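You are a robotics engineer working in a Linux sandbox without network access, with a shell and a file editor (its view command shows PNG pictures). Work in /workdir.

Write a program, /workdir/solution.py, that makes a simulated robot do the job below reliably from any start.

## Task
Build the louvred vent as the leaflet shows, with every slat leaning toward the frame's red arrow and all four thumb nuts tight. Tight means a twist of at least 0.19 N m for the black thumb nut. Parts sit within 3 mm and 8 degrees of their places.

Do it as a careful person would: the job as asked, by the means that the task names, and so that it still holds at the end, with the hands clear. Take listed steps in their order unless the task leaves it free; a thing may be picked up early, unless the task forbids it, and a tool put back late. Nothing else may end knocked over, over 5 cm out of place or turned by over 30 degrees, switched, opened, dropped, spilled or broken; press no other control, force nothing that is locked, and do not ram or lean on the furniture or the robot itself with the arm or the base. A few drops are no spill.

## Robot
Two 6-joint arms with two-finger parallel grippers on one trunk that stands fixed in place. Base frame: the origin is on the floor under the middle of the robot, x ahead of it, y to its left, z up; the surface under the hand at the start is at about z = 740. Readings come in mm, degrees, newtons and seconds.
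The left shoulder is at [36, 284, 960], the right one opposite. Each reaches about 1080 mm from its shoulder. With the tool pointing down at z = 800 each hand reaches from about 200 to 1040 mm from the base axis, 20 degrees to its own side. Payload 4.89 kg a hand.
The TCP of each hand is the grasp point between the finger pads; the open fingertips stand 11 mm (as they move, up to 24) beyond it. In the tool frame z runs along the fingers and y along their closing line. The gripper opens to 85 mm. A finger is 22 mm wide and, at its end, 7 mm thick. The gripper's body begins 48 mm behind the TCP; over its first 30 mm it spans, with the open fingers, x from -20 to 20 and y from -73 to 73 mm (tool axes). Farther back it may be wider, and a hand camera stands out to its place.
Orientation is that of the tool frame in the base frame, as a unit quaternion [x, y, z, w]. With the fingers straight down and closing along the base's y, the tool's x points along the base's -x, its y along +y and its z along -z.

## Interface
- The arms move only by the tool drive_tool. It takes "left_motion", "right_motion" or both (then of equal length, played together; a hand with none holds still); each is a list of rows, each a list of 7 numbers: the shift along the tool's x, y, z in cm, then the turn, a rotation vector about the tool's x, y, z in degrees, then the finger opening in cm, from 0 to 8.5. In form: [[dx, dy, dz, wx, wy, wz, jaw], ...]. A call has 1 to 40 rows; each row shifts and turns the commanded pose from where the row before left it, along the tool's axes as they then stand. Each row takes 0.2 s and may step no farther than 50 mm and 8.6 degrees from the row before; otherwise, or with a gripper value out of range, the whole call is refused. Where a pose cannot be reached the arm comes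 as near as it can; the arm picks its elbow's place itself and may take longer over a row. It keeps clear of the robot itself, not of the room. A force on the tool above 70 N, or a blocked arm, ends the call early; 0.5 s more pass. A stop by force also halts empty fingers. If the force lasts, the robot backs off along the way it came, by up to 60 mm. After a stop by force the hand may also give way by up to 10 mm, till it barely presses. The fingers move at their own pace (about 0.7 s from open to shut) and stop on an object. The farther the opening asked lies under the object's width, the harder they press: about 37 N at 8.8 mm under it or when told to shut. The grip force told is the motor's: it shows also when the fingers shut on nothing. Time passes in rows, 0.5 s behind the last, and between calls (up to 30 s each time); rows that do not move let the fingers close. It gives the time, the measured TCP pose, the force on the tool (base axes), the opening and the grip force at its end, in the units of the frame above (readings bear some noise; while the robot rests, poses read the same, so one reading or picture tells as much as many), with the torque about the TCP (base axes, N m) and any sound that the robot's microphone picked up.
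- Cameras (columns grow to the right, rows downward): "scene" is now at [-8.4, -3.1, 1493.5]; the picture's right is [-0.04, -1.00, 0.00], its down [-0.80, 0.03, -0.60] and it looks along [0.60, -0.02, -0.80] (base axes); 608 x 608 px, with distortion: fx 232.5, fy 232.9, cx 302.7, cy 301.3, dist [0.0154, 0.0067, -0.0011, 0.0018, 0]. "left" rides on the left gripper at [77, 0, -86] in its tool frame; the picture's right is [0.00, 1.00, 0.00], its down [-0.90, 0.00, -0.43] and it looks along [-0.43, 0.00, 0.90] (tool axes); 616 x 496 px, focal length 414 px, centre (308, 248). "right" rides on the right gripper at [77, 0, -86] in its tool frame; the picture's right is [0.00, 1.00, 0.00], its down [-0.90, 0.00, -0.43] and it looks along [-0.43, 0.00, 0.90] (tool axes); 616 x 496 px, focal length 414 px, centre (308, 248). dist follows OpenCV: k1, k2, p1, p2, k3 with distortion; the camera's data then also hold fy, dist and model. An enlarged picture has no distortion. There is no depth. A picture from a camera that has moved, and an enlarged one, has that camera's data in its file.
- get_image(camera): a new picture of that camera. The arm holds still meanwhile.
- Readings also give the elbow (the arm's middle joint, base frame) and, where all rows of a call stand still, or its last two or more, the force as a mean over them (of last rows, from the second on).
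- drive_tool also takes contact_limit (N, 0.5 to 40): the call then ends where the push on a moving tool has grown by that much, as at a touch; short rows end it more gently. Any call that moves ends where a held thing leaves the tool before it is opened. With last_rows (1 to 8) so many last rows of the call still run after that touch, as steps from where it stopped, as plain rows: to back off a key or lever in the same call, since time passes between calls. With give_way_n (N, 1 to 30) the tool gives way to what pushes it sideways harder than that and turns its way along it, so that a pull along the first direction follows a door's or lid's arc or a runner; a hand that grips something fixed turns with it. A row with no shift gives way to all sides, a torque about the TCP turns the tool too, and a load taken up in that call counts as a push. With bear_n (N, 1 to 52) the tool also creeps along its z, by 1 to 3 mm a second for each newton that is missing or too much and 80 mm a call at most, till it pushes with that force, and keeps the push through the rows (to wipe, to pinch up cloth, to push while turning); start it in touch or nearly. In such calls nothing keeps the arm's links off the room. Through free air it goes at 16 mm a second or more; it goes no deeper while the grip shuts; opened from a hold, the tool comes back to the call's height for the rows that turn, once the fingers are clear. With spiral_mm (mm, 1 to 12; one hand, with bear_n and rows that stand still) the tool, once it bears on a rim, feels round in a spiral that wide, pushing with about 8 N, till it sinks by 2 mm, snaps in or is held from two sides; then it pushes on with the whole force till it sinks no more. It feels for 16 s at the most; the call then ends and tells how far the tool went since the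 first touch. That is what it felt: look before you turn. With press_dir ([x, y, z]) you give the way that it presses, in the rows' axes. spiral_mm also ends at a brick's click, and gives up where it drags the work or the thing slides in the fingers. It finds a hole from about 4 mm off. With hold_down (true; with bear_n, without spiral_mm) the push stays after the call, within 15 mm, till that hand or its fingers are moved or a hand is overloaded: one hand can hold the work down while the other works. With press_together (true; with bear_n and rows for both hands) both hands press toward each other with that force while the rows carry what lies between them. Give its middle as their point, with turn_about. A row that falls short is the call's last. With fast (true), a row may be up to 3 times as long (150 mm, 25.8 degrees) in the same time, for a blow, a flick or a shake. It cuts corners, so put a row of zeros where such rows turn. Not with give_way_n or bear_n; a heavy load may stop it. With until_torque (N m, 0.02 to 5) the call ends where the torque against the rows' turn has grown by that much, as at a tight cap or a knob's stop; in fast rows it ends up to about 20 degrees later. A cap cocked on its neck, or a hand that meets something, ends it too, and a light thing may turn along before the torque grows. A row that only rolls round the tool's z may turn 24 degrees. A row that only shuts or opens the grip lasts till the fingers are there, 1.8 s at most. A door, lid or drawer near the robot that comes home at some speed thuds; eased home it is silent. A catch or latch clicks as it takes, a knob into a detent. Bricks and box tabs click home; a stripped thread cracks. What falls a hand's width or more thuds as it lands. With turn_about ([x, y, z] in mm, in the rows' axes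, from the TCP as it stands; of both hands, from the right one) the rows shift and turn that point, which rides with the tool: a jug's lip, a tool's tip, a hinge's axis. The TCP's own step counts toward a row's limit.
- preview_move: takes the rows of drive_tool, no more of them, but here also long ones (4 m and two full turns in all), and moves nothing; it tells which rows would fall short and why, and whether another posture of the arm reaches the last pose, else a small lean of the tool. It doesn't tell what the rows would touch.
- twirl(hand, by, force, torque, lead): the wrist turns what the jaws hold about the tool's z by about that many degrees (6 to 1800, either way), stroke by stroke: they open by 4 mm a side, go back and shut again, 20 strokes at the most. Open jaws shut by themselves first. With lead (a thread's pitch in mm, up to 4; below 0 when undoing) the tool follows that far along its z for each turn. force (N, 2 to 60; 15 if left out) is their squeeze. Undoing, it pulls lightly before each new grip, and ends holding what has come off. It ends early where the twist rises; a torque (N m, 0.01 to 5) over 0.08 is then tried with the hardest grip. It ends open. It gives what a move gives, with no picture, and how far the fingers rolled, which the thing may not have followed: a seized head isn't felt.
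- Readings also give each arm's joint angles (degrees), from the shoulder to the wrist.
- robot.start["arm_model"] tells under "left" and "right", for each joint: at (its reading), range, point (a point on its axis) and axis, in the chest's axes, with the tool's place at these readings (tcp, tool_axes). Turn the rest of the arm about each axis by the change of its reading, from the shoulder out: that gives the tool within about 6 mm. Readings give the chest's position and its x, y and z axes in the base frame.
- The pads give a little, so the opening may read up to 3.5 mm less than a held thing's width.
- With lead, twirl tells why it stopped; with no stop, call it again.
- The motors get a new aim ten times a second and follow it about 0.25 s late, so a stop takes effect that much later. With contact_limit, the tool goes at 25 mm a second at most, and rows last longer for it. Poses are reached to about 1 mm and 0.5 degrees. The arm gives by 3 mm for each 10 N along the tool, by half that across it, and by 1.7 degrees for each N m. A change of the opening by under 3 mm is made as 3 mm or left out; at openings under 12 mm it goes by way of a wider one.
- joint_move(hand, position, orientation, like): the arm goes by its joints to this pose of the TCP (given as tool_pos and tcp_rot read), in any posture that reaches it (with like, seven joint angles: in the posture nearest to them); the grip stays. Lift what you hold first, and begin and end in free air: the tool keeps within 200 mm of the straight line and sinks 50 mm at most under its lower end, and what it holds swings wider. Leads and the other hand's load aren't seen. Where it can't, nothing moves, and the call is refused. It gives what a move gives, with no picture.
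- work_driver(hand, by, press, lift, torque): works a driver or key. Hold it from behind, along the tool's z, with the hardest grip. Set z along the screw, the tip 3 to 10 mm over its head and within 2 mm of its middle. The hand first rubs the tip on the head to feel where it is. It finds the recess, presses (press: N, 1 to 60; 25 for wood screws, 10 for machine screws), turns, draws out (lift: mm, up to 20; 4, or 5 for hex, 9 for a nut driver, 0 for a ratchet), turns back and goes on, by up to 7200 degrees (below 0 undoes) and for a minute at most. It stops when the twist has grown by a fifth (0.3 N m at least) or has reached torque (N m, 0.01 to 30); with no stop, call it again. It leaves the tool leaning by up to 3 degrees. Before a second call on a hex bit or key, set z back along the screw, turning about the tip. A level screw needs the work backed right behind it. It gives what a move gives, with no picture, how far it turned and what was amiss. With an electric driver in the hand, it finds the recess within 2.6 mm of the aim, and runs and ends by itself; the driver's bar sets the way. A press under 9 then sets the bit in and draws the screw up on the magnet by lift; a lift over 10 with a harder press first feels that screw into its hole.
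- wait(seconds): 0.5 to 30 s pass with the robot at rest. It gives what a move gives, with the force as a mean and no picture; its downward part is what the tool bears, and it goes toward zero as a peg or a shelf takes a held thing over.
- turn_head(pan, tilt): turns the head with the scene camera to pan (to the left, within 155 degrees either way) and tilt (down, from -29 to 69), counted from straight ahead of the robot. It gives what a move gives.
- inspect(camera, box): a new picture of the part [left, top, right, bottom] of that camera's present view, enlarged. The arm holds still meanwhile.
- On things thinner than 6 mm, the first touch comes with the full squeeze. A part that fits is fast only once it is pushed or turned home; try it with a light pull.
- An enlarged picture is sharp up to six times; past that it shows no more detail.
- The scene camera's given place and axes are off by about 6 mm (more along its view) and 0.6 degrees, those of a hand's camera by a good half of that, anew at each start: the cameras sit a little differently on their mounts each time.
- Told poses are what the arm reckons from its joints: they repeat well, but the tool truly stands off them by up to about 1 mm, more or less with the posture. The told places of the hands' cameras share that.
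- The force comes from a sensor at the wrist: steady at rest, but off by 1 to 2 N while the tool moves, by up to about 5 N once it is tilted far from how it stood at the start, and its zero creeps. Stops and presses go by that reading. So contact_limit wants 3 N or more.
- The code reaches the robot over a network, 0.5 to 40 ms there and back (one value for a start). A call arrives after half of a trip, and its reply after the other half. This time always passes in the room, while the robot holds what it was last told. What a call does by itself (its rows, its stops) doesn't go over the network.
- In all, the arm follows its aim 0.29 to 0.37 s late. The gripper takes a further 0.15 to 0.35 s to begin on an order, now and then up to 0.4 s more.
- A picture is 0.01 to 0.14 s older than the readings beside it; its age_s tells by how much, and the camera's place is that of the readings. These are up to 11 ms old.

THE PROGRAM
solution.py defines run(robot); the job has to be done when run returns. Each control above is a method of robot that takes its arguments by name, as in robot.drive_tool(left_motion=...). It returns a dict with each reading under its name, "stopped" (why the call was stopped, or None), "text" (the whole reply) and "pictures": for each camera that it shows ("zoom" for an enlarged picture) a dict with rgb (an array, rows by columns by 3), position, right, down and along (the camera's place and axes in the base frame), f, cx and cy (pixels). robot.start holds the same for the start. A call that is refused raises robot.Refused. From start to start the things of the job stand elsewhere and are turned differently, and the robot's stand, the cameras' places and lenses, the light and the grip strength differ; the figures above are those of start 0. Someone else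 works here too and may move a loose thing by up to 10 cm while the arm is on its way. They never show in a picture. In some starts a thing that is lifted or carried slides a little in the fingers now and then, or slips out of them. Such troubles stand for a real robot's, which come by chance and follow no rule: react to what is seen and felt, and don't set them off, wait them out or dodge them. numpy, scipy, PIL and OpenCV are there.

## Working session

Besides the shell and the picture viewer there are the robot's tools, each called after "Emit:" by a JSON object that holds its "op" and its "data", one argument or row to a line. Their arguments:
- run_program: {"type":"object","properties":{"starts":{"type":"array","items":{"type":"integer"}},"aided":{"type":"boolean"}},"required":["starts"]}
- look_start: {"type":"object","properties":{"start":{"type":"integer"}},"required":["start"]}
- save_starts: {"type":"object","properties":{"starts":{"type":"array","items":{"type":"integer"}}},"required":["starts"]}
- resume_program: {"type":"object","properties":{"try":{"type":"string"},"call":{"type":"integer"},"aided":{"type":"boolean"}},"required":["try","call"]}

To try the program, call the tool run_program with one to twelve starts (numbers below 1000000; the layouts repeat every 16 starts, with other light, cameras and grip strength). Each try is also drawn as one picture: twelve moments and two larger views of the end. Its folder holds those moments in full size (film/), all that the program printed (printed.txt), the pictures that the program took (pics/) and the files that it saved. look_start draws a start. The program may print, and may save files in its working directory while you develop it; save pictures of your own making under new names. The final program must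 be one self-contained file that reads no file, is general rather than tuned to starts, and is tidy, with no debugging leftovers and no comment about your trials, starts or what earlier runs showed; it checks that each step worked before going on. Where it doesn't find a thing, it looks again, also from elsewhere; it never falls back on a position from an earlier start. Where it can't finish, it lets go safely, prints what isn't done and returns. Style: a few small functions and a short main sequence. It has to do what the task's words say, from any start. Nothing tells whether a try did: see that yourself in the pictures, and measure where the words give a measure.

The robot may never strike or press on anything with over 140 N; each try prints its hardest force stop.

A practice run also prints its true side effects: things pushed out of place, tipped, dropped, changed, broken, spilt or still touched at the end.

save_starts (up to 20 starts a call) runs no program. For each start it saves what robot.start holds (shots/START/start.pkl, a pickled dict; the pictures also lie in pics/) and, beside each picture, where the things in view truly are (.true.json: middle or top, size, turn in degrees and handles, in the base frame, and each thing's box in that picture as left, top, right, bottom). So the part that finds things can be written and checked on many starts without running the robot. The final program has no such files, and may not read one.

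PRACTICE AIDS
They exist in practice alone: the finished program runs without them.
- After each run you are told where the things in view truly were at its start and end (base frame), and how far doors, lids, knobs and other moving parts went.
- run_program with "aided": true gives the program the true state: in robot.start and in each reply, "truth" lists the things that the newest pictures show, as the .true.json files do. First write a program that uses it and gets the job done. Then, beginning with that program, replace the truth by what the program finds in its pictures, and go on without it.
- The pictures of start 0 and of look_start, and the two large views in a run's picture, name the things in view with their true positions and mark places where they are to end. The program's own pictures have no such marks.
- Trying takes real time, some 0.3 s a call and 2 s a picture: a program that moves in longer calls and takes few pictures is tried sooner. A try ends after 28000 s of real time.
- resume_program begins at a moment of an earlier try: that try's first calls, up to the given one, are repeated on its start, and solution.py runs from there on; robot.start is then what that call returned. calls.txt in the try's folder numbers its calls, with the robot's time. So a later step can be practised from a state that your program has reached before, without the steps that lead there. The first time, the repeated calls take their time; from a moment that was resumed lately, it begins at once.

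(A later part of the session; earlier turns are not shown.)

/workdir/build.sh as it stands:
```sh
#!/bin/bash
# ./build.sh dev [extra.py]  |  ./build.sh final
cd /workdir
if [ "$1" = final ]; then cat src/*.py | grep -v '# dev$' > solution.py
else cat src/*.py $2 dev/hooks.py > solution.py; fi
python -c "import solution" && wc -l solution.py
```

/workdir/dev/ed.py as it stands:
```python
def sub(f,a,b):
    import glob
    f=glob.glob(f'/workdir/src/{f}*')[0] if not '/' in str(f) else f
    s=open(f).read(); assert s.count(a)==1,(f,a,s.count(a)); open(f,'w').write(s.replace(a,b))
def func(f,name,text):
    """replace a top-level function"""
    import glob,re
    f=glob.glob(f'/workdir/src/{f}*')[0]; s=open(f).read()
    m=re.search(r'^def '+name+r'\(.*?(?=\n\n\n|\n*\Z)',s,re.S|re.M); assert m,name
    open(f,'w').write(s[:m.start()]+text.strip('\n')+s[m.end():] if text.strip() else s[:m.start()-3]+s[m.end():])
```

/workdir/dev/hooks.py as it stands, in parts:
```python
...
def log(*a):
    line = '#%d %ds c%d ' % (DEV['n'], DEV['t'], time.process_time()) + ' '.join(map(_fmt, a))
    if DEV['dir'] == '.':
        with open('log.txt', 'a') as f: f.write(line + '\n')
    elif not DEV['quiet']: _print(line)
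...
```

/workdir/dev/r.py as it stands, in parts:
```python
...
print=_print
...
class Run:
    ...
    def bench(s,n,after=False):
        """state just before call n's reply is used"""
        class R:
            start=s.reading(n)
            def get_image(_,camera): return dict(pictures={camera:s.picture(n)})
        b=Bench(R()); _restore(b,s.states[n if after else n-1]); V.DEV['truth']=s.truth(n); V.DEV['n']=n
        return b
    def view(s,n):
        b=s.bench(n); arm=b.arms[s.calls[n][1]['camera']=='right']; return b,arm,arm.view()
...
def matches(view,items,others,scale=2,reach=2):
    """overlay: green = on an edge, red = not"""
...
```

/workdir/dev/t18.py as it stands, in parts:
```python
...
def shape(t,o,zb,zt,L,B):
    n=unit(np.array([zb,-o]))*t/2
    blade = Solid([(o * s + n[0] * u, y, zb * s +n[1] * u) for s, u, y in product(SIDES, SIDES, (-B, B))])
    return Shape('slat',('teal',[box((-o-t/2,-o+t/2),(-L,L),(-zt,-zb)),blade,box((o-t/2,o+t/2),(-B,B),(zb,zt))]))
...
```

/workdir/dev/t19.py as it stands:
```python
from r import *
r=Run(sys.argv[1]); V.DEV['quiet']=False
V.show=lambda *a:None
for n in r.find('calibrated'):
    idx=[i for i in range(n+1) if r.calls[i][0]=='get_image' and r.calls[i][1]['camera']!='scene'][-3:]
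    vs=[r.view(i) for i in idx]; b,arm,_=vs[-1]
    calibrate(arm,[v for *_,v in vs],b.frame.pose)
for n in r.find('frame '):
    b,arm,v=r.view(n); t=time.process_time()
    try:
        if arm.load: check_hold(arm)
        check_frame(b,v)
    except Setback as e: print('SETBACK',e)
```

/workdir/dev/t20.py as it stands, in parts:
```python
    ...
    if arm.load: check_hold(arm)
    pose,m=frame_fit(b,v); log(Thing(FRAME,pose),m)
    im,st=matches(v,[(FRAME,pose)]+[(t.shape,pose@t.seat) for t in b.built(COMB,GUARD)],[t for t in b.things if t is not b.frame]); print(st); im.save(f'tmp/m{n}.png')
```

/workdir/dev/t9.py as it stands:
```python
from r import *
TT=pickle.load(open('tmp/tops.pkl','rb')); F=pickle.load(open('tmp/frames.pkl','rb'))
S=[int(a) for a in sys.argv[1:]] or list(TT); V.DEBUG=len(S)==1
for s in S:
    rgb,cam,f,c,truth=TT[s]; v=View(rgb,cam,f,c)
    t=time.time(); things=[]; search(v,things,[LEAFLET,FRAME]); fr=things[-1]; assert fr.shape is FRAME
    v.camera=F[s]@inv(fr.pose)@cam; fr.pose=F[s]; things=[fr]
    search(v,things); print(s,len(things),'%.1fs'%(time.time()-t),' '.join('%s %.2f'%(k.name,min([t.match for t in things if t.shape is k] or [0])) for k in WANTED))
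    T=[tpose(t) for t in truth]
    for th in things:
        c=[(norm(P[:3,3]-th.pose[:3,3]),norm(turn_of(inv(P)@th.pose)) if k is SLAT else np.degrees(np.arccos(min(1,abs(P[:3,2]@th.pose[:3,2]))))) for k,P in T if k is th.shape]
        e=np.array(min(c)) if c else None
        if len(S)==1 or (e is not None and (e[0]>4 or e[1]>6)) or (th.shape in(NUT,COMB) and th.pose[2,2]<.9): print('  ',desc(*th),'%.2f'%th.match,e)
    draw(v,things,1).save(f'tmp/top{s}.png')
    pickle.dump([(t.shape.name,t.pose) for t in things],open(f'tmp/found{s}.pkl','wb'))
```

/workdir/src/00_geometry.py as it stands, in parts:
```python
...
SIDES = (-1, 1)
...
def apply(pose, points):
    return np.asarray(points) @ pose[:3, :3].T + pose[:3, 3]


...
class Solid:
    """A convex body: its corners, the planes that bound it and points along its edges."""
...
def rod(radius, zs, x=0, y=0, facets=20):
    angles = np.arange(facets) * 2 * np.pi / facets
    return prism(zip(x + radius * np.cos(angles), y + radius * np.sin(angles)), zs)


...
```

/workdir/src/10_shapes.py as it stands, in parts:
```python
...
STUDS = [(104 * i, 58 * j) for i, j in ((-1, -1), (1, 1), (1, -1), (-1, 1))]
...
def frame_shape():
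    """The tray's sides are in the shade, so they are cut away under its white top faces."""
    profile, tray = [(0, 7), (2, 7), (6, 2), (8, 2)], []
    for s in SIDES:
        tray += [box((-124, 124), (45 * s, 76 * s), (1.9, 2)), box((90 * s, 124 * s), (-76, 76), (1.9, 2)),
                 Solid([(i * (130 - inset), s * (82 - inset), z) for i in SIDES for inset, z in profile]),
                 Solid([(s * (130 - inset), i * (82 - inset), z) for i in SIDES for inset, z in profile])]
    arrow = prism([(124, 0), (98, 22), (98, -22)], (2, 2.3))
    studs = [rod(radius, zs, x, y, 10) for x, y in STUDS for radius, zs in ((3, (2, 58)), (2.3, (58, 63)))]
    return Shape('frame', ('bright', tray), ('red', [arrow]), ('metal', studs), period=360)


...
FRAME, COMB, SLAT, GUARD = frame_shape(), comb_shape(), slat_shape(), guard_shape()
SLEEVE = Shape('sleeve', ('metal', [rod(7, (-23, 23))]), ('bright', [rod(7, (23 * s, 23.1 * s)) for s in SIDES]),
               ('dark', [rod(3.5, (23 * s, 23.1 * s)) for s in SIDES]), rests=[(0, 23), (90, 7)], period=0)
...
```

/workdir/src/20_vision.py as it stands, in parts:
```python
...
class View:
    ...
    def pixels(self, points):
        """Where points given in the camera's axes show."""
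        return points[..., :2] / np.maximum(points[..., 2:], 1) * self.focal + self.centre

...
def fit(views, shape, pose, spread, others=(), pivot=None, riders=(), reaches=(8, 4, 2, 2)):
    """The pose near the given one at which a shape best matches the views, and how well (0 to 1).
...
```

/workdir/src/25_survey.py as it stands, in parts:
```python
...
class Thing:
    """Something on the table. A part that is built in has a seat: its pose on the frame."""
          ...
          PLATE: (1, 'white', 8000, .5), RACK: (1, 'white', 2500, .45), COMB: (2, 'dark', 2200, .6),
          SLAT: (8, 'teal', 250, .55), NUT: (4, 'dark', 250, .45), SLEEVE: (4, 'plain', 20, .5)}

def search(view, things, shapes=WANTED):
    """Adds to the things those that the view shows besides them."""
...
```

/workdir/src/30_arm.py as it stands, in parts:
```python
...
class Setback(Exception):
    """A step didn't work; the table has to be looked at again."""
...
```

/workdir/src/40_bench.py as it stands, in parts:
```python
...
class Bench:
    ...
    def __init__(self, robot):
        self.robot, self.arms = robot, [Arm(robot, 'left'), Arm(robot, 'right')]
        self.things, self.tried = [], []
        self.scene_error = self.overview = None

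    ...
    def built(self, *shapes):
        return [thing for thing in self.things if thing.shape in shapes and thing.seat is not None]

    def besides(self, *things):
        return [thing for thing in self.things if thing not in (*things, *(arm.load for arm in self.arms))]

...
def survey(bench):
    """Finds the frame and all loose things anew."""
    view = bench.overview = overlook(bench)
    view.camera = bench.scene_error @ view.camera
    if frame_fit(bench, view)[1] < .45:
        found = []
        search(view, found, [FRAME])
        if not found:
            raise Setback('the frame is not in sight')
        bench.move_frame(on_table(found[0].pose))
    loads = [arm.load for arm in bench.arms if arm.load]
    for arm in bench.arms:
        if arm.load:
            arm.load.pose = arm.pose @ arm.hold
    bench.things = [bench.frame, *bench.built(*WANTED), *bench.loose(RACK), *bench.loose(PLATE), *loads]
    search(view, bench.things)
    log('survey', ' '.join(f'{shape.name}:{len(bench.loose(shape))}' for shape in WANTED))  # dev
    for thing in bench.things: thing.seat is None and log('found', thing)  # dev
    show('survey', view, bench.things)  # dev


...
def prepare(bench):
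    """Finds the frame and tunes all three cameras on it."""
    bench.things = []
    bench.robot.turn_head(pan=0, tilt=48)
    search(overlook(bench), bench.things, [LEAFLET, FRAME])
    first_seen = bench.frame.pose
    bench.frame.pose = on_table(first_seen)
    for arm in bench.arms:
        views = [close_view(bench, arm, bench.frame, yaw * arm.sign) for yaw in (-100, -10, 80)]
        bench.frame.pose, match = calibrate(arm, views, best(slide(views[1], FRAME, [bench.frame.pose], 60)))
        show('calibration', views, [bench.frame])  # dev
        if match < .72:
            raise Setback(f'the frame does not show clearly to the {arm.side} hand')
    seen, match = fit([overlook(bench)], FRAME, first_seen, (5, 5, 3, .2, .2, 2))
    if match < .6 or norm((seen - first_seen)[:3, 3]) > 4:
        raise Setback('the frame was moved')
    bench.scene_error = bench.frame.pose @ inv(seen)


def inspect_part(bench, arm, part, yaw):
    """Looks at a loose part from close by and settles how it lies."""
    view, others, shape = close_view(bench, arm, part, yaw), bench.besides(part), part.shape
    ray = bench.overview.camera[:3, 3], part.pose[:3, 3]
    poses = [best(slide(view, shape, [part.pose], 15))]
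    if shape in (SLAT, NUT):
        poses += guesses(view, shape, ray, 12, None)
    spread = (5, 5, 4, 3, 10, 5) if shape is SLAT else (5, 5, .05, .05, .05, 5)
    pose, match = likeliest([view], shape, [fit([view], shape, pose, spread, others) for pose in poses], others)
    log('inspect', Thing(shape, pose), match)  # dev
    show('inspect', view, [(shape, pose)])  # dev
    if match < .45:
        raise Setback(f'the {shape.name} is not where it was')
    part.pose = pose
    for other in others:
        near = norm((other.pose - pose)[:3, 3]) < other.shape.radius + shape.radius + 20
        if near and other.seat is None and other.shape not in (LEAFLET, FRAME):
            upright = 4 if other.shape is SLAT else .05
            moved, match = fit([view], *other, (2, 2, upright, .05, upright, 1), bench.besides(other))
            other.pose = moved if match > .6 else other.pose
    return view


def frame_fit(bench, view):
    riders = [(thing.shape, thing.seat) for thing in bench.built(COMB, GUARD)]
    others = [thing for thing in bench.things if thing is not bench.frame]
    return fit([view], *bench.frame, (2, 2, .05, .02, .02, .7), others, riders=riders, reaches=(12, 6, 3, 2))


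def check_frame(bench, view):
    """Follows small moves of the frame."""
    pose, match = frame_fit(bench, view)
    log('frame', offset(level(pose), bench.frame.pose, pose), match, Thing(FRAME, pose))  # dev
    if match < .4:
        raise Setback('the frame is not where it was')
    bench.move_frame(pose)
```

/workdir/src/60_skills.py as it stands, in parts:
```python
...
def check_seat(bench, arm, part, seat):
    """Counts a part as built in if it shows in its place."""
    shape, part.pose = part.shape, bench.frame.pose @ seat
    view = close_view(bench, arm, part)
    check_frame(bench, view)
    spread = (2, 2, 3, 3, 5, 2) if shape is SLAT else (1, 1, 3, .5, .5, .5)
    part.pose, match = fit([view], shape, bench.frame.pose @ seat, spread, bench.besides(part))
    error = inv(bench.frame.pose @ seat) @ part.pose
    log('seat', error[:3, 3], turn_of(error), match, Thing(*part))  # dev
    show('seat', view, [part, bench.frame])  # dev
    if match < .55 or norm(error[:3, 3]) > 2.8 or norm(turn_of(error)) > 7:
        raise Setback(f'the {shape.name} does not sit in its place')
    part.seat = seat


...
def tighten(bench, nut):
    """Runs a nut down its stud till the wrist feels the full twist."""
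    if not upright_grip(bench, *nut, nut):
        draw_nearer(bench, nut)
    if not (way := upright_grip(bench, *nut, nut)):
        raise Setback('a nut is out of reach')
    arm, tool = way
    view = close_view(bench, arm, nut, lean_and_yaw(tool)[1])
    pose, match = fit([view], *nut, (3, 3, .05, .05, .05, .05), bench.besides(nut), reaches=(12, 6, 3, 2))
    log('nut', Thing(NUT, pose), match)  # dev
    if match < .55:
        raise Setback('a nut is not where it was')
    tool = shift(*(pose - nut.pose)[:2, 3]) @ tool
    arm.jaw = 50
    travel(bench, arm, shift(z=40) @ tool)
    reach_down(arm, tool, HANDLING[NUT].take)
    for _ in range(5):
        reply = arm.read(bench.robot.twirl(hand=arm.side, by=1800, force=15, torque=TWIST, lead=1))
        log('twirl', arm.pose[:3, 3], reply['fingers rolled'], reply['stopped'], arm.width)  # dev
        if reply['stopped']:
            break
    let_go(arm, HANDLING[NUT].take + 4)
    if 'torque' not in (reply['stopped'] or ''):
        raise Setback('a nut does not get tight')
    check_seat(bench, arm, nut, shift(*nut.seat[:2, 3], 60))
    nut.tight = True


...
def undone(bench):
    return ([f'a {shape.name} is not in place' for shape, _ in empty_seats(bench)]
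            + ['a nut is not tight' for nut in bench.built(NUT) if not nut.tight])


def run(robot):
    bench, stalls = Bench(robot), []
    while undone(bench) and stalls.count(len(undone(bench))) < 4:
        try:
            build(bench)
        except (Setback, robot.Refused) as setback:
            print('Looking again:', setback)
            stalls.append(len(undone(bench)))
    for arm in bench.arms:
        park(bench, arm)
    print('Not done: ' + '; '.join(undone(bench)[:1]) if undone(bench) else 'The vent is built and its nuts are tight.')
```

View /workdir/tmp/a.png

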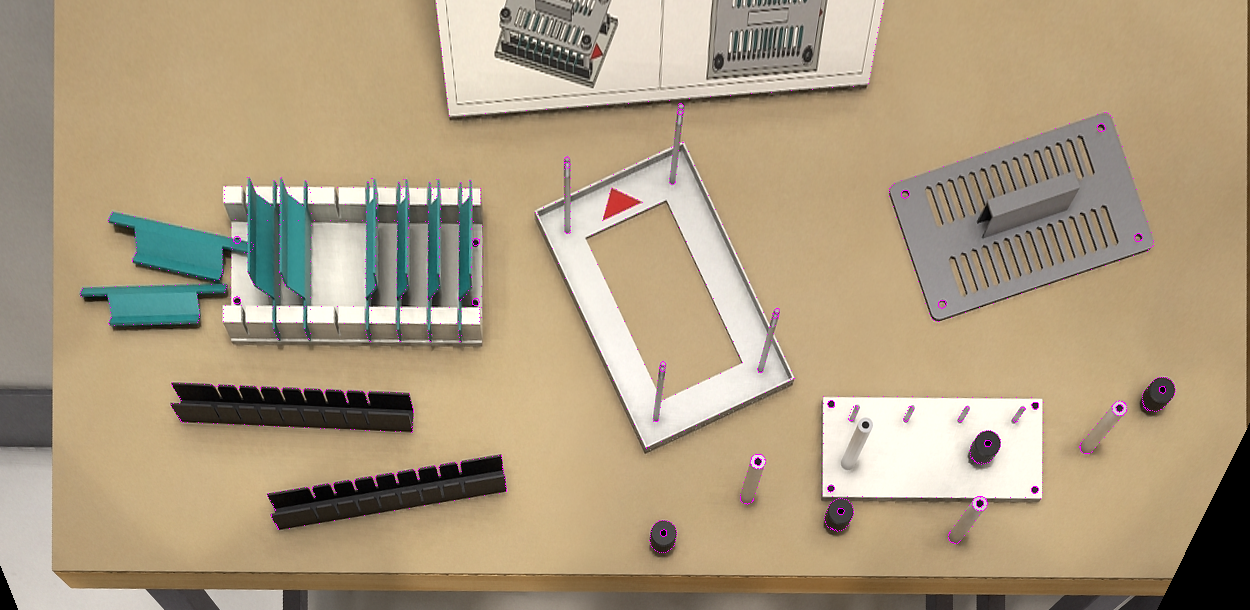

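```bash
cd /workdir/dev && export OMP_NUM_THREADS=1 && python - <<'EOF'
from ed import *
sub('10',"""    studs = [rod(radius, zs, x, y, 10) for x, y in STUDS for radius, zs in ((3, (2, 58)), (2.3, (58, 63)))]
""","""    studs = [Solid([*rod(3, (2, 58), x, y, 10).corners, *rod(1.9, (58, 63), x, y, 10).corners]) for x, y in STUDS]
""")
sub('10',"('bright', [rod(7, (23 * s, 23.1 * s)) for s in SIDES]),","('metal', [rod(7, (23 * s, 23.1 * s)) for s in SIDES]),")
sub('25',"SLEEVE: (4, 'plain', 20, .5)}","SLEEVE: (4, 'plain', 20, .45)}")
func('40','frame_fit','''
def frame_fit(bench, view):
    """The frame's pose in a view, and its match. It is taken to have moved only where that shows clearly."""
    riders = [(thing.shape, thing.seat) for thing in bench.built(COMB, GUARD)]
    others = [thing for thing in bench.things if thing is not bench.frame]
    still, moved = (fit([view], *bench.frame, (far, far, .02, .02, .02, yaw), others, riders=riders, reaches=reaches)
                    for far, yaw, reaches in ((.7, .07, (4, 2)), (4, 1.5, (16, 8, 4, 2))))
    return moved if moved[1] > still[1] + .04 else still
''')
sub('40',"if match < .72:","if match < .65:")
sub('40',"""    if match < .4:
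        raise Setback('the frame is not where it was')""","""    if match < .35:
        raise Setback('the frame is not where it was')""")
sub('40',"if frame_fit(bench, view)[1] < .45:","""log('overview frame', frame_fit(bench, view)[1])  # dev
    if frame_fit(bench, view)[1] < .45:""")
sub('40',"self.things, self.tried = [], []","self.things, self.tried, self.missed = [], [], []")
sub('40',"""    if match < .45:
        raise Setback(f'the {shape.name} is not where it was')""","""    if match < .45:
        bench.missed.append(part)
        raise Setback(f'the {shape.name} is not where it was')""")
sub('40',"""    search(view, bench.things)
""","""    search(view, bench.things)
    bench.things = [thing for thing in bench.things if thing.seat is not None or not any(
        thing.shape is shape and norm((thing.pose - pose)[:3, 3]) < 4 for shape, pose in bench.missed)]
""")
sub('60',"stalls.count(len(undone(bench))) < 4","stalls.count(len(undone(bench))) < 5")
sub('60',"if match < .55 or norm(error","if match < .45 or norm(error")
sub('60',"""    if match < .55:
        raise Setback('a nut is not where it was')""","""    if match < .45:
        raise Setback('a nut is not where it was')""")
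EOF
cd .. && python dev/t19.py 015_start1 2>&1 | grep -v hold | awk '{print $1,$5,$6,$10,$11,$(NF-5),$(NF-4),$(NF-3)}' | paste - - - | cut -c1-170;  python dev/t9.py 21 26 27 28 31
```

```text
#17 left [-1.92 -0.16 -0.28 9.96 -0.01 0.	#24 right [-1.13 0.14 0.03 -0.12 -0. -0.	#46 -0.6 0.1 -0.0 0.88 0.1 -1. -0.
#57 0.0 0.1 0.0 0.82 [-0.1 -1. -0.	#68 0.2 0.1 0.0 0.75 [-0.3 -0.8 -0.	#79 -0.0 -0.1 -0.0 0.68 [-0.2 -0.8 0.
#100 0.2 -0.0 -0.0 0.61 [-0.1 -0.6 0.	#110 0.1 0.4 -0.0 0.66 (true [-0. -0.5	#121 0.4 -0.1 -0.0 0.56 [ 0.1 -0.2
#131 -0.1 0.0 0.1 0.62 (true [-0.2 -0.4	#142 0.1 -0.1 -0.0 0.53 (true [-0. -0.5	#153 0.2 -0.1 0.1 0.65 (true [-0.1 -0.3
#165 -0.2 0.1 -0.0 0.53 (true [-0.3 -0.6	#175 0.1 -0.3 0.1 0.61 (true [-0.2 -0.6	#187 -0.1 0.1 -0.0 0.56 (true [-0.3 -0.7
#197 0.2 -0.5 0.0 0.61 [ 0. -0.6	#208 -0.4 -0.1 0.0 0.51 [ 0.2 -1.1	#218 0.7 0.5 0.0 0.58 (true [-0.1 -0.5
#230 -0.1 -0.2 0.0 0.52 [ 0.2 -0.8	#239 0.2 0.5 0.0 0.56 (true [-0.2 -0.6	#251 0.9 0.1 -0.0 0.48 (true [-0.2 0.1
#261 0.0 -0.5 0.0 0.63 (true [0.1 0.	#272 0.3 0.2 0.0 0.52 (true [-0.1 0.2	#283 -0.0 -0.3 0.0 0.52 (true [0. 0.1
#295 0.2 0.3 -0.0 0.52 (true [-0.4 0.2	#307 -0.2 0.6 0.0 0.63 (true [-0.4 -0.1	#318 0.2 -0.1 -0.0 0.54 [ 0.2 -0.
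#329 -0.2 -0.1 -0.0 0.67 [ 0.1 -0.3	#340 0.7 0.6 0.0 0.57 (true [-0.6 0.3	#352 -0.1 0.2 0.0 0.52 (true [-0.6 0.1
#363 0.0 -0.0 0.0 0 (true [-0.1 -0.1	SETBACK not where   frame is not	#373 -0.2 -0.3 -0.0 0.71 [ 0.1 -0.3
#384 0.6 -0.3 0.0 0.61 (true [-0. 0.2	#397 -1.1 -0.7 0.0 0.71 [ 0.5 -0.9	#409 0.6 0.2 0.0 0.62 [ 0.4 -0.3
#421 -0.3 -0.1 -0.0 0.65 (true [-0.3 -0.7	#433 -0.1 0.1 0.0 0.71 (true [-0.3 -0.9	#435 0.1 -0.1 0.0 0.65 (true [-0.4 -0.9
#448 -0.5 -0.6 -0.0 0.61 [ 0.3 -0.5	#462 -1.2 0.6 -0.0 0.53 (true [-0.3 0.9	#464 0.2 0.1 0.0 0.59 (true [-0.3 0.6
#475 -0.6 -0.2 0.0 0.47 (true [-0.1 -0.1		
21 22 20.4s leaflet 0.84 frame 0.83 guard 0.86 pin plate 0.82 rack 0.57 comb 0.88 slat 0.58 nut 0.65 sleeve 0.64
   slat    [866.2 301.8 769. ] yaw  -93.4 tilt    8.0 pitch  -0.1 0.58 [4.81 2.51]
   sleeve  [ 634.6 -447.9  747. ] yaw   91.0 tilt   90.0 pitch   0.0 0.64 [ 2.88 89.98]
26 23 19.7s leaflet 0.89 frame 0.83 guard 0.87 pin plate 0.82 rack 0.67 comb 0.92 slat 0.67 nut 0.73 sleeve 0.64
   slat    [800.3 392.8 743.4] yaw  167.8 tilt   74.9 pitch  -0.1 0.85 [4.05 1.12]
   slat    [788.4 301.1 758. ] yaw   89.7 tilt    7.9 pitch  -0.3 0.67 [17.81  4.94]
   sleeve  [ 593.  -276.8  763. ] yaw    0.2 tilt    0.0 pitch   0.0 0.65 [7.44 0.  ]
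27 22 21.3s leaflet 0.55 frame 0.80 guard 0.89 pin plate 0.80 rack 0.66 comb 0.92 slat 0.73 nut 0.63 sleeve 0.53
   slat    [960.2 134.3 769. ] yaw   98.1 tilt   16.9 pitch  -0.2 0.75 [18.38  1.09]
   slat    [875.4 274.8 769. ] yaw  -89.9 tilt   -3.0 pitch  -0.0 0.73 [1.83 6.02]
   nut     [ 639.9 -412.   750.6] yaw -154.4 tilt   42.0 pitch  -0.0 0.63 None
28 22 20.2s leaflet 0.86 frame 0.80 guard 0.81 pin plate 0.77 rack 0.67 comb 0.75 slat 0.71 nut 0.72 sleeve 0.51
   slat    [805.  122.5 743.4] yaw  122.5 tilt   62.3 pitch  -0.7 0.81 [5.4 3.7]
   slat    [825.5 275.  769. ] yaw  -90.1 tilt   -3.7 pitch  -0.0 0.78 [2.07 6.68]
   sleeve  [ 682.  -260.2  763. ] yaw   -0.2 tilt    0.0 pitch   0.0 0.75 [7.89 0.  ]
   sleeve  [ 625.  -396.3  747. ] yaw  -41.1 tilt   90.0 pitch  -0.0 0.51 [60.56 90.  ]
31 22 21.3s leaflet 0.84 frame 0.83 guard 0.91 pin plate 0.83 rack 0.59 comb 0.89 slat 0.75 nut 0.69 sleeve 0.69
   slat    [635.5 224.2 769. ] yaw  -90.8 tilt   -3.2 pitch  -0.0 0.75 [1.62 7.29]
   sleeve  [ 526.9 -336.4  763. ] yaw    0.0 tilt    0.0 pitch   0.0 0.74 [8.14 0.  ]
```

```bash
cd /workdir && ./build.sh dev
```

```text
1401 solution.py
```

Emit:
{"op": "run_program", "data": {
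  "starts": [0,2,5,7,8,10,11,12],
  "aided": true
}}

```text
start 0: the program ran to its end; ended at 1748 s after 592 calls; force stops 0; side effects: none; picture: runs/016_start0/film.png
truly, at the start (base frame, mm): vent frame middle [744.0, -106.0, 771.0], turned -93.0 degrees; slotted comb middle [536.0, 230.0, 750.0], turned -95.0 degrees; slotted comb middle [601.0, 220.0, 750.0], turned -92.0 degrees; louvre slat middle [621.0, 430.0, 744.0], turned 157.0 degrees; louvre slat middle [913.0, 299.0, 744.0], turned 3.0 degrees; louvre slat middle [775.0, 267.0, 769.0], turned 90.0 degrees; louvre slat middle [775.0, 223.0, 769.0], turned -90.0 degrees; louvre slat middle [775.0, 193.0, 769.0], turned -90.0 degrees; louvre slat middle [887.0, 60.0, 744.0], turned -12.0 degrees; louvre slat middle [542.0, -24.0, 744.0], turned -157.0 degrees; louvre slat middle [732.0, 73.0, 752.0], turned 102.0 degrees; spacer sleeve middle [555.0, -148.0, 763.0], turned -162.0 degrees; spacer sleeve middle [600.0, -148.0, 763.0], turned 129.0 degrees; spacer sleeve middle [521.0, -174.0, 763.0], turned 72.0 degrees; spacer sleeve middle [802.0, -346.0, 763.0], turned 9.0 degrees; finger guard middle [799.0, -493.0, 751.0], turned -26.0 degrees
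truly, at the end (base frame, mm): vent frame middle [743.0, -105.0, 771.0], turned -93.0 degrees; slotted comb middle [801.0, -108.0, 752.0], turned -93.0 degrees; slotted comb middle [686.0, -102.0, 752.0], turned 87.0 degrees; louvre slat middle [742.0, -143.0, 768.0], turned -93.0 degrees; louvre slat middle [744.0, -122.0, 768.0], turned -93.0 degrees; louvre slat middle [745.0, -80.0, 768.0], turned -93.0 degrees; louvre slat middle [747.0, -38.0, 768.0], turned -93.0 degrees; louvre slat middle [746.0, -59.0, 768.0], turned -93.0 degrees; louvre slat middle [741.0, -164.0, 768.0], turned -93.0 degrees; louvre slat middle [743.0, -101.0, 768.0], turned -93.0 degrees; louvre slat middle [740.0, -185.0, 768.0], turned -93.0 degrees; spacer sleeve middle [681.0, -207.0, 767.0], turned 37.0 degrees; spacer sleeve middle [797.0, -212.0, 767.0], turned -83.0 degrees; finger guard middle [744.0, -106.0, 801.0], turned -93.0 degrees; black thumb nut middle [681.0, -206.0, 800.0], turned -29.0 degrees; black thumb nut middle [797.0, -212.0, 800.0], turned 113.0 degrees
#265 Looking again: the slat does not sit in its place
#511 Looking again: the frame is not where it was
#570 Looking again: the frame is not where it was
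#592 The vent is built and its nuts are tight.

start 2: the program ran to its end; ended at 955 s after 542 calls; force stops 0; side effects: none; picture: runs/016_start2/film.png
truly, at the start (base frame, mm): vent frame middle [675.0, -76.0, 771.0], turned -102.0 degrees; slotted comb middle [513.0, 237.0, 750.0], turned -84.0 degrees; slotted comb middle [594.0, 213.0, 750.0], turned -94.0 degrees; louvre slat middle [725.0, 327.0, 769.0], turned 90.0 degrees; louvre slat middle [707.0, 297.0, 769.0], turned 90.0 degrees; louvre slat middle [725.0, 410.0, 744.0], turned -89.0 degrees; louvre slat middle [725.0, 223.0, 769.0], turned -90.0 degrees; louvre slat middle [725.0, 193.0, 769.0], turned -90.0 degrees; louvre slat middle [447.0, 146.0, 744.0], turned -176.0 degrees; louvre slat middle [725.0, 133.0, 769.0], turned -90.0 degrees; louvre slat middle [725.0, 103.0, 769.0], turned -90.0 degrees; spacer sleeve middle [458.0, -333.0, 763.0], turned -98.0 degrees; spacer sleeve middle [572.0, -505.0, 763.0], turned -179.0 degrees; spacer sleeve middle [468.0, -165.0, 763.0], turned -66.0 degrees; spacer sleeve middle [664.0, -245.0, 763.0], turned 166.0 degrees; finger guard middle [801.0, -421.0, 751.0], turned -167.0 degrees
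truly, at the end (base frame, mm): vent frame middle [675.0, -76.0, 771.0], turned -102.0 degrees; slotted comb middle [732.0, -88.0, 752.0], turned -103.0 degrees; slotted comb middle [618.0, -63.0, 752.0], turned 77.0 degrees; louvre slat middle [667.0, -113.0, 768.0], turned -103.0 degrees; louvre slat middle [672.0, -93.0, 768.0], turned -103.0 degrees; louvre slat middle [659.0, -154.0, 768.0], turned -103.0 degrees; louvre slat middle [677.0, -72.0, 768.0], turned -103.0 degrees; louvre slat middle [681.0, -52.0, 768.0], turned -103.0 degrees; louvre slat middle [662.0, -134.0, 768.0], turned -103.0 degrees; louvre slat middle [685.0, -31.0, 768.0], turned -103.0 degrees; louvre slat middle [690.0, -11.0, 768.0], turned -103.0 degrees; finger guard middle [675.0, -75.0, 801.0], turned 78.0 degrees; black thumb nut middle [641.0, 38.0, 806.0], turned -37.0 degrees; black thumb nut middle [497.0, -392.0, 750.0], turned -156.0 degrees; black thumb nut middle [710.0, -190.0, 806.0], turned -123.0 degrees; black thumb nut middle [596.0, -165.0, 806.0], turned -36.0 degrees
#52 Looking again: the left hand was stopped on its way: stopped in row 4 (left hand): the held thing left the tool; the commanded pose is now the measured one
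#234 Looking again: the left hand was stopped on its way: stopped in row 28 (left hand): the held thing left the tool; the commanded pose is now the measured one
#497 Looking again: no hand can get at a nut
#508 Looking again: no hand can get at a nut
#519 Looking again: no hand can get at a nut
#530 Looking again: no hand can get at a nut
#541 Looking again: no hand can get at a nut
#542 Not done: a nut is not in place

start 5: the program ran to its end; ended at 625 s after 356 calls; force stops 0; side effects: none; picture: runs/016_start5/film.png
truly, at the start (base frame, mm): vent frame middle [725.0, -26.0, 771.0], turned -89.0 degrees; slotted comb middle [563.0, 231.0, 750.0], turned 92.0 degrees; slotted comb middle [625.0, 243.0, 750.0], turned -86.0 degrees; louvre slat middle [775.0, 377.0, 769.0], turned 90.0 degrees; louvre slat middle [775.0, 347.0, 769.0], turned 90.0 degrees; louvre slat middle [862.0, 303.0, 767.0], turned -92.0 degrees; louvre slat middle [775.0, 273.0, 769.0], turned -90.0 degrees; louvre slat middle [717.0, 482.0, 744.0], turned 49.0 degrees; louvre slat middle [503.0, 199.0, 744.0], turned -174.0 degrees; louvre slat middle [896.0, -51.0, 744.0], turned 24.0 degrees; louvre slat middle [775.0, 153.0, 769.0], turned -90.0 degrees; spacer sleeve middle [637.0, -449.0, 746.0], turned 1.0 degrees; spacer sleeve middle [614.0, -23.0, 763.0], turned 22.0 degrees; spacer sleeve middle [859.0, -161.0, 763.0], turned 151.0 degrees; spacer sleeve middle [681.0, -323.0, 763.0], turned -159.0 degrees; finger guard middle [824.0, -312.0, 751.0], turned -95.0 degrees
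truly, at the end (base frame, mm): vent frame middle [725.0, -26.0, 771.0], turned -89.0 degrees; slotted comb middle [783.0, -24.0, 752.0], turned 92.0 degrees; slotted comb middle [667.0, -27.0, 752.0], turned -89.0 degrees; louvre slat middle [726.0, -43.0, 768.0], turned -89.0 degrees; louvre slat middle [725.0, -22.0, 768.0], turned -89.0 degrees; louvre slat middle [725.0, 20.0, 768.0], turned -89.0 degrees; louvre slat middle [724.0, 41.0, 768.0], turned -89.0 degrees; louvre slat middle [727.0, -85.0, 768.0], turned -89.0 degrees; louvre slat middle [726.0, -64.0, 768.0], turned -89.0 degrees; louvre slat middle [728.0, -106.0, 768.0], turned -89.0 degrees; louvre slat middle [725.0, -1.0, 768.0], turned -89.0 degrees; spacer sleeve middle [637.0, -449.0, 746.0], turned 1.0 degrees; spacer sleeve middle [614.0, -23.0, 763.0], turned 22.0 degrees; spacer sleeve middle [664.0, 77.0, 767.0], turned 69.0 degrees; spacer sleeve middle [786.0, -128.0, 767.0], turned 113.0 degrees; finger guard middle [824.0, -312.0, 751.0], turned -95.0 degrees
#320 Looking again: no hand can get at a sleeve
#331 Looking again: the sleeve is not where it was
#340 Looking again: no hand can get at a sleeve
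#348 Looking again: no hand can get at a sleeve
#356 Looking again: no hand can get at a sleeve
#356 Not done: a sleeve is not in place

start 7: the program ran to its end; ended at 950 s after 534 calls; force stops 0; side effects: none; picture: runs/016_start7/film.png
truly, at the start (base frame, mm): vent frame middle [637.0, -129.0, 771.0], turned -88.0 degrees; slotted comb middle [485.0, 153.0, 750.0], turned -108.0 degrees; slotted comb middle [561.0, 195.0, 750.0], turned -92.0 degrees; louvre slat middle [659.0, 383.0, 744.0], turned 70.0 degrees; louvre slat middle [733.0, 83.0, 769.0], turned -90.0 degrees; louvre slat middle [675.0, 217.0, 769.0], turned 90.0 degrees; louvre slat middle [675.0, 173.0, 769.0], turned -90.0 degrees; louvre slat middle [675.0, 143.0, 769.0], turned -90.0 degrees; louvre slat middle [747.0, -140.0, 744.0], turned -175.0 degrees; louvre slat middle [455.0, -84.0, 744.0], turned -14.0 degrees; louvre slat middle [675.0, 53.0, 769.0], turned -90.0 degrees; spacer sleeve middle [487.0, -219.0, 763.0], turned 66.0 degrees; spacer sleeve middle [521.0, -115.0, 763.0], turned 63.0 degrees; spacer sleeve middle [424.0, -325.0, 763.0], turned 86.0 degrees; spacer sleeve middle [510.0, -76.0, 763.0], turned -137.0 degrees; finger guard middle [747.0, -534.0, 751.0], turned -14.0 degrees
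truly, at the end (base frame, mm): vent frame middle [636.0, -129.0, 771.0], turned -89.0 degrees; slotted comb middle [694.0, -128.0, 752.0], turned 91.0 degrees; slotted comb middle [579.0, -131.0, 752.0], turned 91.0 degrees; louvre slat middle [638.0, -209.0, 768.0], turned -89.0 degrees; louvre slat middle [636.0, -104.0, 768.0], turned -89.0 degrees; louvre slat middle [637.0, -146.0, 768.0], turned -89.0 degrees; louvre slat middle [635.0, -62.0, 768.0], turned -89.0 degrees; louvre slat middle [636.0, -83.0, 768.0], turned -89.0 degrees; louvre slat middle [638.0, -188.0, 768.0], turned -89.0 degrees; louvre slat middle [638.0, -167.0, 768.0], turned -89.0 degrees; louvre slat middle [637.0, -125.0, 768.0], turned -89.0 degrees; spacer sleeve middle [697.0, -232.0, 767.0], turned -23.0 degrees; spacer sleeve middle [577.0, -27.0, 767.0], turned -4.0 degrees; spacer sleeve middle [692.0, -24.0, 767.0], turned 134.0 degrees; finger guard middle [637.0, -128.0, 801.0], turned -89.0 degrees; black thumb nut middle [581.0, -235.0, 806.0], turned 69.0 degrees
#70 Looking again: the fingers met something on their way down
#264 Looking again: the slat does not sit in its place
#501 Looking again: no hand can get at a nut
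#510 Looking again: no hand can get at a nut
#518 Looking again: no hand can get at a nut
#526 Looking again: no hand can get at a nut
#534 Looking again: no hand can get at a nut
#534 Not done: a nut is not in place

start 8: the program ran to its end; ended at 598 s after 321 calls; force stops 0; side effects: none; picture: runs/016_start8/film.png
truly, at the start (base frame, mm): vent frame middle [793.0, -199.0, 771.0], turned -89.0 degrees; slotted comb middle [612.0, 231.0, 750.0], turned -81.0 degrees; slotted comb middle [678.0, 124.0, 750.0], turned -93.0 degrees; louvre slat middle [825.0, 227.0, 769.0], turned 90.0 degrees; louvre slat middle [713.0, 87.0, 744.0], turned 175.0 degrees; louvre slat middle [825.0, 167.0, 769.0], turned 90.0 degrees; louvre slat middle [825.0, 123.0, 769.0], turned -90.0 degrees; louvre slat middle [825.0, 93.0, 769.0], turned -90.0 degrees; louvre slat middle [825.0, 63.0, 769.0], turned -90.0 degrees; louvre slat middle [802.0, 297.0, 744.0], turned 107.0 degrees; louvre slat middle [825.0, 3.0, 769.0], turned -90.0 degrees; spacer sleeve middle [593.0, -200.0, 763.0], turned -146.0 degrees; spacer sleeve middle [660.0, -659.0, 763.0], turned 34.0 degrees; spacer sleeve middle [616.0, -241.0, 763.0], turned 127.0 degrees; spacer sleeve middle [630.0, -155.0, 763.0], turned -28.0 degrees; finger guard middle [836.0, -501.0, 751.0], turned -74.0 degrees
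truly, at the end (base frame, mm): vent frame middle [793.0, -199.0, 771.0], turned -89.0 degrees; slotted comb middle [735.0, -200.0, 752.0], turned 91.0 degrees; slotted comb middle [851.0, -199.0, 752.0], turned 91.0 degrees; louvre slat middle [793.0, -258.0, 768.0], turned -90.0 degrees; louvre slat middle [794.0, -195.0, 768.0], turned -90.0 degrees; louvre slat middle [794.0, -237.0, 768.0], turned -90.0 degrees; louvre slat middle [794.0, -216.0, 768.0], turned -90.0 degrees; louvre slat middle [793.0, -174.0, 768.0], turned -90.0 degrees; louvre slat middle [792.0, -153.0, 768.0], turned -90.0 degrees; louvre slat middle [802.0, 297.0, 744.0], turned 107.0 degrees; louvre slat middle [793.0, -132.0, 768.0], turned -90.0 degrees; spacer sleeve middle [593.0, -200.0, 763.0], turned -146.0 degrees; spacer sleeve middle [660.0, -659.0, 763.0], turned 34.0 degrees; spacer sleeve middle [616.0, -241.0, 763.0], turned 127.0 degrees; spacer sleeve middle [630.0, -155.0, 763.0], turned -28.0 degrees; finger guard middle [836.0, -501.0, 751.0], turned -74.0 degrees
#72 Looking again: the fingers have no hold of the comb
#260 Looking again: a slat had to be set down on its way
#288 Looking again: no hand can get at a slat
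#297 Looking again: no hand can get at a slat
#305 Looking again: no hand can get at a slat
#313 Looking again: no hand can get at a slat
#321 Looking again: no hand can get at a slat
#321 Not done: a slat is not in place

start 10: the program ran to its end; ended at 567 s after 308 calls; force stops 0; side effects: none; picture: runs/016_start10/film.png
truly, at the start (base frame, mm): vent frame middle [754.0, -92.0, 771.0], turned 25.0 degrees; slotted comb middle [553.0, 181.0, 750.0], turned -80.0 degrees; slotted comb middle [636.0, 275.0, 750.0], turned -92.0 degrees; louvre slat middle [743.0, 416.0, 744.0], turned -178.0 degrees; louvre slat middle [775.0, 297.0, 769.0], turned 90.0 degrees; louvre slat middle [775.0, 267.0, 769.0], turned 90.0 degrees; louvre slat middle [797.0, 391.0, 745.0], turned 168.0 degrees; louvre slat middle [775.0, 193.0, 769.0], turned -90.0 degrees; louvre slat middle [775.0, 163.0, 769.0], turned -90.0 degrees; louvre slat middle [775.0, 133.0, 769.0], turned -90.0 degrees; louvre slat middle [775.0, 103.0, 769.0], turned -90.0 degrees; spacer sleeve middle [520.0, -386.0, 763.0], turned -20.0 degrees; spacer sleeve middle [611.0, -518.0, 763.0], turned 156.0 degrees; spacer sleeve middle [589.0, -275.0, 769.0], turned -46.0 degrees; spacer sleeve middle [558.0, -176.0, 763.0], turned 178.0 degrees; finger guard middle [841.0, -451.0, 751.0], turned 109.0 degrees
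truly, at the end (base frame, mm): vent frame middle [754.0, -92.0, 771.0], turned 25.0 degrees; slotted comb middle [779.0, -144.0, 752.0], turned -155.0 degrees; slotted comb middle [729.0, -39.0, 752.0], turned -155.0 degrees; louvre slat middle [743.0, 416.0, 744.0], turned -178.0 degrees; louvre slat middle [770.0, -84.0, 768.0], turned 25.0 degrees; louvre slat middle [750.0, -92.0, 768.0], turned 25.0 degrees; louvre slat middle [797.0, 391.0, 745.0], turned 168.0 degrees; louvre slat middle [732.0, -102.0, 768.0], turned 25.0 degrees; louvre slat middle [694.0, -121.0, 768.0], turned 25.0 degrees; louvre slat middle [713.0, -112.0, 768.0], turned 25.0 degrees; louvre slat middle [770.0, 90.0, 754.0], turned 84.0 degrees; spacer sleeve middle [520.0, -386.0, 763.0], turned -20.0 degrees; spacer sleeve middle [611.0, -518.0, 763.0], turned 156.0 degrees; spacer sleeve middle [589.0, -275.0, 769.0], turned -46.0 degrees; spacer sleeve middle [558.0, -176.0, 763.0], turned 178.0 degrees; finger guard middle [841.0, -451.0, 751.0], turned 109.0 degrees
#106 Looking again: the left hand was stopped on its way: stopped in row 4 (left hand): the held thing left the tool; the commanded pose is now the measured one
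#240 Looking again: the fingers met something on their way down
#258 Looking again: the fingers met something on their way down
#274 Looking again: the fingers met something on their way down
#291 Looking again: the fingers met something on their way down
#307 Looking again: the fingers met something on their way down
#308 Not done: a slat is not in place

start 11: the program ran to its end; ended at 562 s after 301 calls; force stops 0; side effects: none; picture: runs/016_start11/film.png
truly, at the start (base frame, mm): vent frame middle [867.0, -40.0, 771.0], turned -90.0 degrees; slotted comb middle [654.0, -3.0, 750.0], turned -93.0 degrees; slotted comb middle [731.0, 246.0, 750.0], turned -74.0 degrees; louvre slat middle [826.0, 509.0, 744.0], turned 94.0 degrees; louvre slat middle [875.0, 347.0, 769.0], turned 90.0 degrees; louvre slat middle [974.0, 136.0, 757.0], turned 98.0 degrees; louvre slat middle [875.0, 273.0, 769.0], turned -90.0 degrees; louvre slat middle [627.0, 354.0, 744.0], turned 170.0 degrees; louvre slat middle [875.0, 213.0, 769.0], turned -90.0 degrees; louvre slat middle [875.0, 183.0, 769.0], turned -90.0 degrees; louvre slat middle [1045.0, 362.0, 744.0], turned 91.0 degrees; spacer sleeve middle [793.0, -257.0, 763.0], turned -71.0 degrees; spacer sleeve middle [796.0, -425.0, 763.0], turned 72.0 degrees; spacer sleeve middle [774.0, -486.0, 763.0], turned -128.0 degrees; spacer sleeve middle [620.0, -358.0, 763.0], turned 136.0 degrees; finger guard middle [913.0, -383.0, 751.0], turned 85.0 degrees
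truly, at the end (base frame, mm): vent frame middle [867.0, -40.0, 771.0], turned -90.0 degrees; slotted comb middle [809.0, -39.0, 752.0], turned 90.0 degrees; slotted comb middle [925.0, -39.0, 752.0], turned -90.0 degrees; louvre slat middle [867.0, -56.0, 768.0], turned -90.0 degrees; louvre slat middle [867.0, -77.0, 768.0], turned -90.0 degrees; louvre slat middle [866.0, -98.0, 768.0], turned -90.0 degrees; louvre slat middle [867.0, 7.0, 768.0], turned -90.0 degrees; louvre slat middle [866.0, -35.0, 768.0], turned -90.0 degrees; louvre slat middle [867.0, 28.0, 768.0], turned -90.0 degrees; louvre slat middle [868.0, -14.0, 768.0], turned -90.0 degrees; louvre slat middle [1045.0, 362.0, 744.0], turned 91.0 degrees; spacer sleeve middle [793.0, -257.0, 763.0], turned -71.0 degrees; spacer sleeve middle [796.0, -425.0, 763.0], turned 72.0 degrees; spacer sleeve middle [774.0, -486.0, 763.0], turned -128.0 degrees; spacer sleeve middle [620.0, -358.0, 763.0], turned 136.0 degrees; finger guard middle [913.0, -383.0, 751.0], turned 85.0 degrees
#239 Looking again: a slat had to be set down on its way
#268 Looking again: no hand can get at a slat
#277 Looking again: no hand can get at a slat
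#285 Looking again: no hand can get at a slat
#293 Looking again: no hand can get at a slat
#301 Looking again: no hand can get at a slat
#301 Not done: a slat is not in place

start 12: the program ran to its end; ended at 261 s after 132 calls; force stops 0; side effects: none; picture: runs/016_start12/film.png
truly, at the start (base frame, mm): vent frame middle [672.0, -35.0, 771.0], turned -174.0 degrees; slotted comb middle [611.0, 348.0, 750.0], turned 80.0 degrees; slotted comb middle [674.0, 255.0, 750.0], turned -88.0 degrees; louvre slat middle [935.0, 447.0, 744.0], turned -10.0 degrees; louvre slat middle [825.0, 347.0, 769.0], turned 90.0 degrees; louvre slat middle [740.0, 463.0, 744.0], turned 124.0 degrees; louvre slat middle [825.0, 273.0, 769.0], turned -90.0 degrees; louvre slat middle [825.0, 243.0, 769.0], turned -90.0 degrees; louvre slat middle [710.0, 288.0, 744.0], turned -178.0 degrees; louvre slat middle [825.0, 183.0, 769.0], turned -90.0 degrees; louvre slat middle [801.0, 122.0, 747.0], turned 119.0 degrees; spacer sleeve middle [637.0, -316.0, 769.0], turned -42.0 degrees; spacer sleeve middle [843.0, -31.0, 763.0], turned 161.0 degrees; spacer sleeve middle [577.0, -363.0, 763.0], turned -48.0 degrees; spacer sleeve middle [677.0, -259.0, 769.0], turned 64.0 degrees; finger guard middle [899.0, -384.0, 751.0], turned -164.0 degrees
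truly, at the end (base frame, mm): vent frame middle [672.0, -35.0, 771.0], turned -174.0 degrees; slotted comb middle [667.0, 23.0, 752.0], turned -175.0 degrees; slotted comb middle [674.0, 255.0, 750.0], turned -88.0 degrees; louvre slat middle [935.0, 447.0, 744.0], turned -10.0 degrees; louvre slat middle [825.0, 347.0, 769.0], turned 90.0 degrees; louvre slat middle [740.0, 463.0, 744.0], turned 124.0 degrees; louvre slat middle [825.0, 273.0, 769.0], turned -90.0 degrees; louvre slat middle [825.0, 243.0, 769.0], turned -90.0 degrees; louvre slat middle [710.0, 288.0, 744.0], turned -178.0 degrees; louvre slat middle [825.0, 183.0, 769.0], turned -90.0 degrees; louvre slat middle [801.0, 122.0, 747.0], turned 119.0 degrees; spacer sleeve middle [637.0, -316.0, 769.0], turned -42.0 degrees; spacer sleeve middle [843.0, -31.0, 763.0], turned 161.0 degrees; spacer sleeve middle [577.0, -363.0, 763.0], turned -48.0 degrees; spacer sleeve middle [677.0, -259.0, 769.0], turned 64.0 degrees; finger guard middle [899.0, -384.0, 751.0], turned -164.0 degrees
#43 Looking again: the comb is not where it was
#79 Looking again: the comb is not where it was
#92 Looking again: no hand can get at a comb
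#105 Looking again: no hand can get at a comb
#118 Looking again: no hand can get at a comb
#131 Looking again: no hand can get at a comb
#132 Not done: a comb is not in place
```

```bash
cd /workdir; cat > dev/lg.sh <<'EOF'
#!/bin/bash
# lg.sh run a b [regex-to-drop]
awk -v a=$2 -v b=$3 '{n=substr($1,2)+0; if ($1 !~ /^#/ || (n>=a && n<=b)) print}' /workdir/runs/$1/log.txt | grep -Ev " (${4:-found}) " | cut -d' ' -f1,4- | cut -c1-${W:-170}
EOF
chmod +x dev/lg.sh; dev/lg.sh 016_start12 30 93; tail -1 runs/016_start0/log.txt
```

```text
#41 overview frame 0.82
#41 survey leaflet:1 frame:1 guard:1 pin plate:1 rack:1 comb:2 slat:8 nut:4 sleeve:3
#41 ===== comb [  0. -58.  12.]
#41 plan 0.38 [comb [673.8 253.6 750. ] yaw 1.8 tilt -0.0 pitch -0.0 m0.72 (true [0.2 1.4 0. ] y-88 t0) left [-42.     0.    20.06] [34 0.00 False]]
#43 inspect comb [673.7 255.  750. ] yaw 1.9 tilt -0.0 pitch -0.0 (true [0.3 0.  0. ] y-88 t0) 0.44
#43 PRINT Looking again: the comb is not where it was
#52 overview frame 0.81
#52 survey leaflet:1 frame:1 guard:1 pin plate:1 rack:1 comb:1 slat:8 nut:4 sleeve:3
#52 ===== comb [  0. -58.  12.]
#52 plan 0.38 [comb [611.2 346.2 750. ] yaw 169.4 tilt 0.0 pitch 0.0 m0.92 (true [-0.2  1.8  0. ] y80 t0) left [-42.     0.    20.06] [34 0.00 False]]
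#54 inspect comb [610.6 347.  750. ] yaw 169.6 tilt 0.0 pitch 0.0 (true [0.4 1.  0. ] y80 t0) 0.55
#54 plan 0.38 [comb [610.6 347.  750. ] yaw 169.6 tilt 0.0 pitch 0.0 m0.92 (true [0.4 1.  0. ] y80 t0) left [-42.     0.    20.06] [34 0.00 False]]
#56 last look comb [611.  347.4 748.4] yaw 169.6 tilt 0.6 pitch 0.2 m0.92 (true [0.  0.6 1.6] y80 t0) 0.73
#59 at grip [-0.21 -0.92 -0.51] [-0.6 -0.7 -0.2]
#60 gripped 21.8 [-0.5 -0.5 -0.1]
#61 lifted 21.8 [-1.   0.4 -2.4] [ 0.01 -0.16 -0.02]
#62 hold -0.5 0.0 -0.0 -0.0 0.0 -0.2 0.47 0.55 TRUE [ 0.6 -0.1 -1.2] tilt 0 height 21
#64 hold 0.0 0.0 0.0 -0.2 0.0 -0.0 0.76 0.76 TRUE [ 0.8 -0.4 -1.8] tilt 0 height 20
#64 frame -0.3 -1.4 -0.0 -0.0 0.0 -0.0 0.85 frame [672.1 -34.9 740. ] yaw -174.4 tilt 0.0 pitch 0.0 (true [-0.1 -0.1 -0. ] y-174 t0)
#68 stopped [624.8  19.2 771.2] [-0.1 -0.5 -1.6] 21.8 the force on the tool changed
#69 lowered, short by -1.67 [-2.7  0.2  6.5] [ 0.24 -0.07  0.03]
#73 frame 0.6 0.2 -0.0 -0.0 -0.0 0.0 0.77 frame [671.6 -35.2 740. ] yaw -174.4 tilt 0.0 pitch 0.0 (true [ 0.4  0.2 -0. ] y-174 t0)
#73 seat [ 0.02  0.39 -1.48] [ 0.03  0.02 -0.23] 0.70 comb [666.4  22.5 750.5] yaw -84.7 tilt 0.0 pitch 0.0 (true [0.6 0.5 1.5] y-175 t0)
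#73 ===== comb [ 0. 58. 12.]
#77 plan 0.38 [comb [674.5 254.8 750. ] yaw 2.2 tilt 0.0 pitch -0.0 m0.66 (true [-0.5  0.2  0. ] y-88 t0) left [-42.     0.    20.06] [34 0.00 False]]
#79 inspect comb [673.4 255.2 750. ] yaw 1.9 tilt -0.0 pitch -0.0 (true [ 0.6 -0.2  0. ] y-88 t0) 0.44
#79 PRINT Looking again: the comb is not where it was
#88 overview frame 0.75
#88 survey leaflet:1 frame:1 guard:1 pin plate:1 rack:1 comb:0 slat:8 nut:4 sleeve:3
#88 ===== comb [ 0. 58. 12.]
#92 plan inf None
#92 plan inf None
#92 PRINT Looking again: no hand can get at a comb
#592 1747s c124 end
```

```bash
cd /workdir && export OMP_NUM_THREADS=1 && ls -la --time-style=full-iso runs/016_start*/film.png | cut -c30-; cat > dev/t21.py <<'EOF'
from r import *
r=Run(sys.argv[1]); n=int(sys.argv[2]); b,arm,v=r.view(n)
part=min([t for t in b.things if t.shape.name==sys.argv[3]],key=lambda t:norm(v.pixels(apply(inv(v.camera),t.pose[:3,3]))-v.centre))
pose,m=fit([v],*part,(5,5,.05,.05,.05,5),b.besides(part)); log(Thing(part.shape,pose),m)
im,st=matches(v,[(part.shape,pose)],b.besides(part)); print(st); im.save('tmp/a.png')
EOF
python dev/t21.py 016_start12 43 comb
```

```text
44 1970-01-01 00:00:00.000000000 +0000 runs/016_start0/film.png
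99 1970-01-01 00:00:00.000000000 +0000 runs/016_start10/film.png
62 1970-01-01 00:00:00.000000000 +0000 runs/016_start11/film.png
33 1970-01-01 00:00:00.000000000 +0000 runs/016_start12/film.png
13 1970-01-01 00:00:00.000000000 +0000 runs/016_start2/film.png
88 1970-01-01 00:00:00.000000000 +0000 runs/016_start5/film.png
53 1970-01-01 00:00:00.000000000 +0000 runs/016_start7/film.png
89 1970-01-01 00:00:00.000000000 +0000 runs/016_start8/film.png
#43 0s c1 comb [673.7 255.  750. ] yaw 1.9 tilt -0.0 pitch -0.0 (true [0.3 0.  0. ] y-88 t0) 0.44
['comb/black 249 0.53', 'comb/bright 53 0.05']
```

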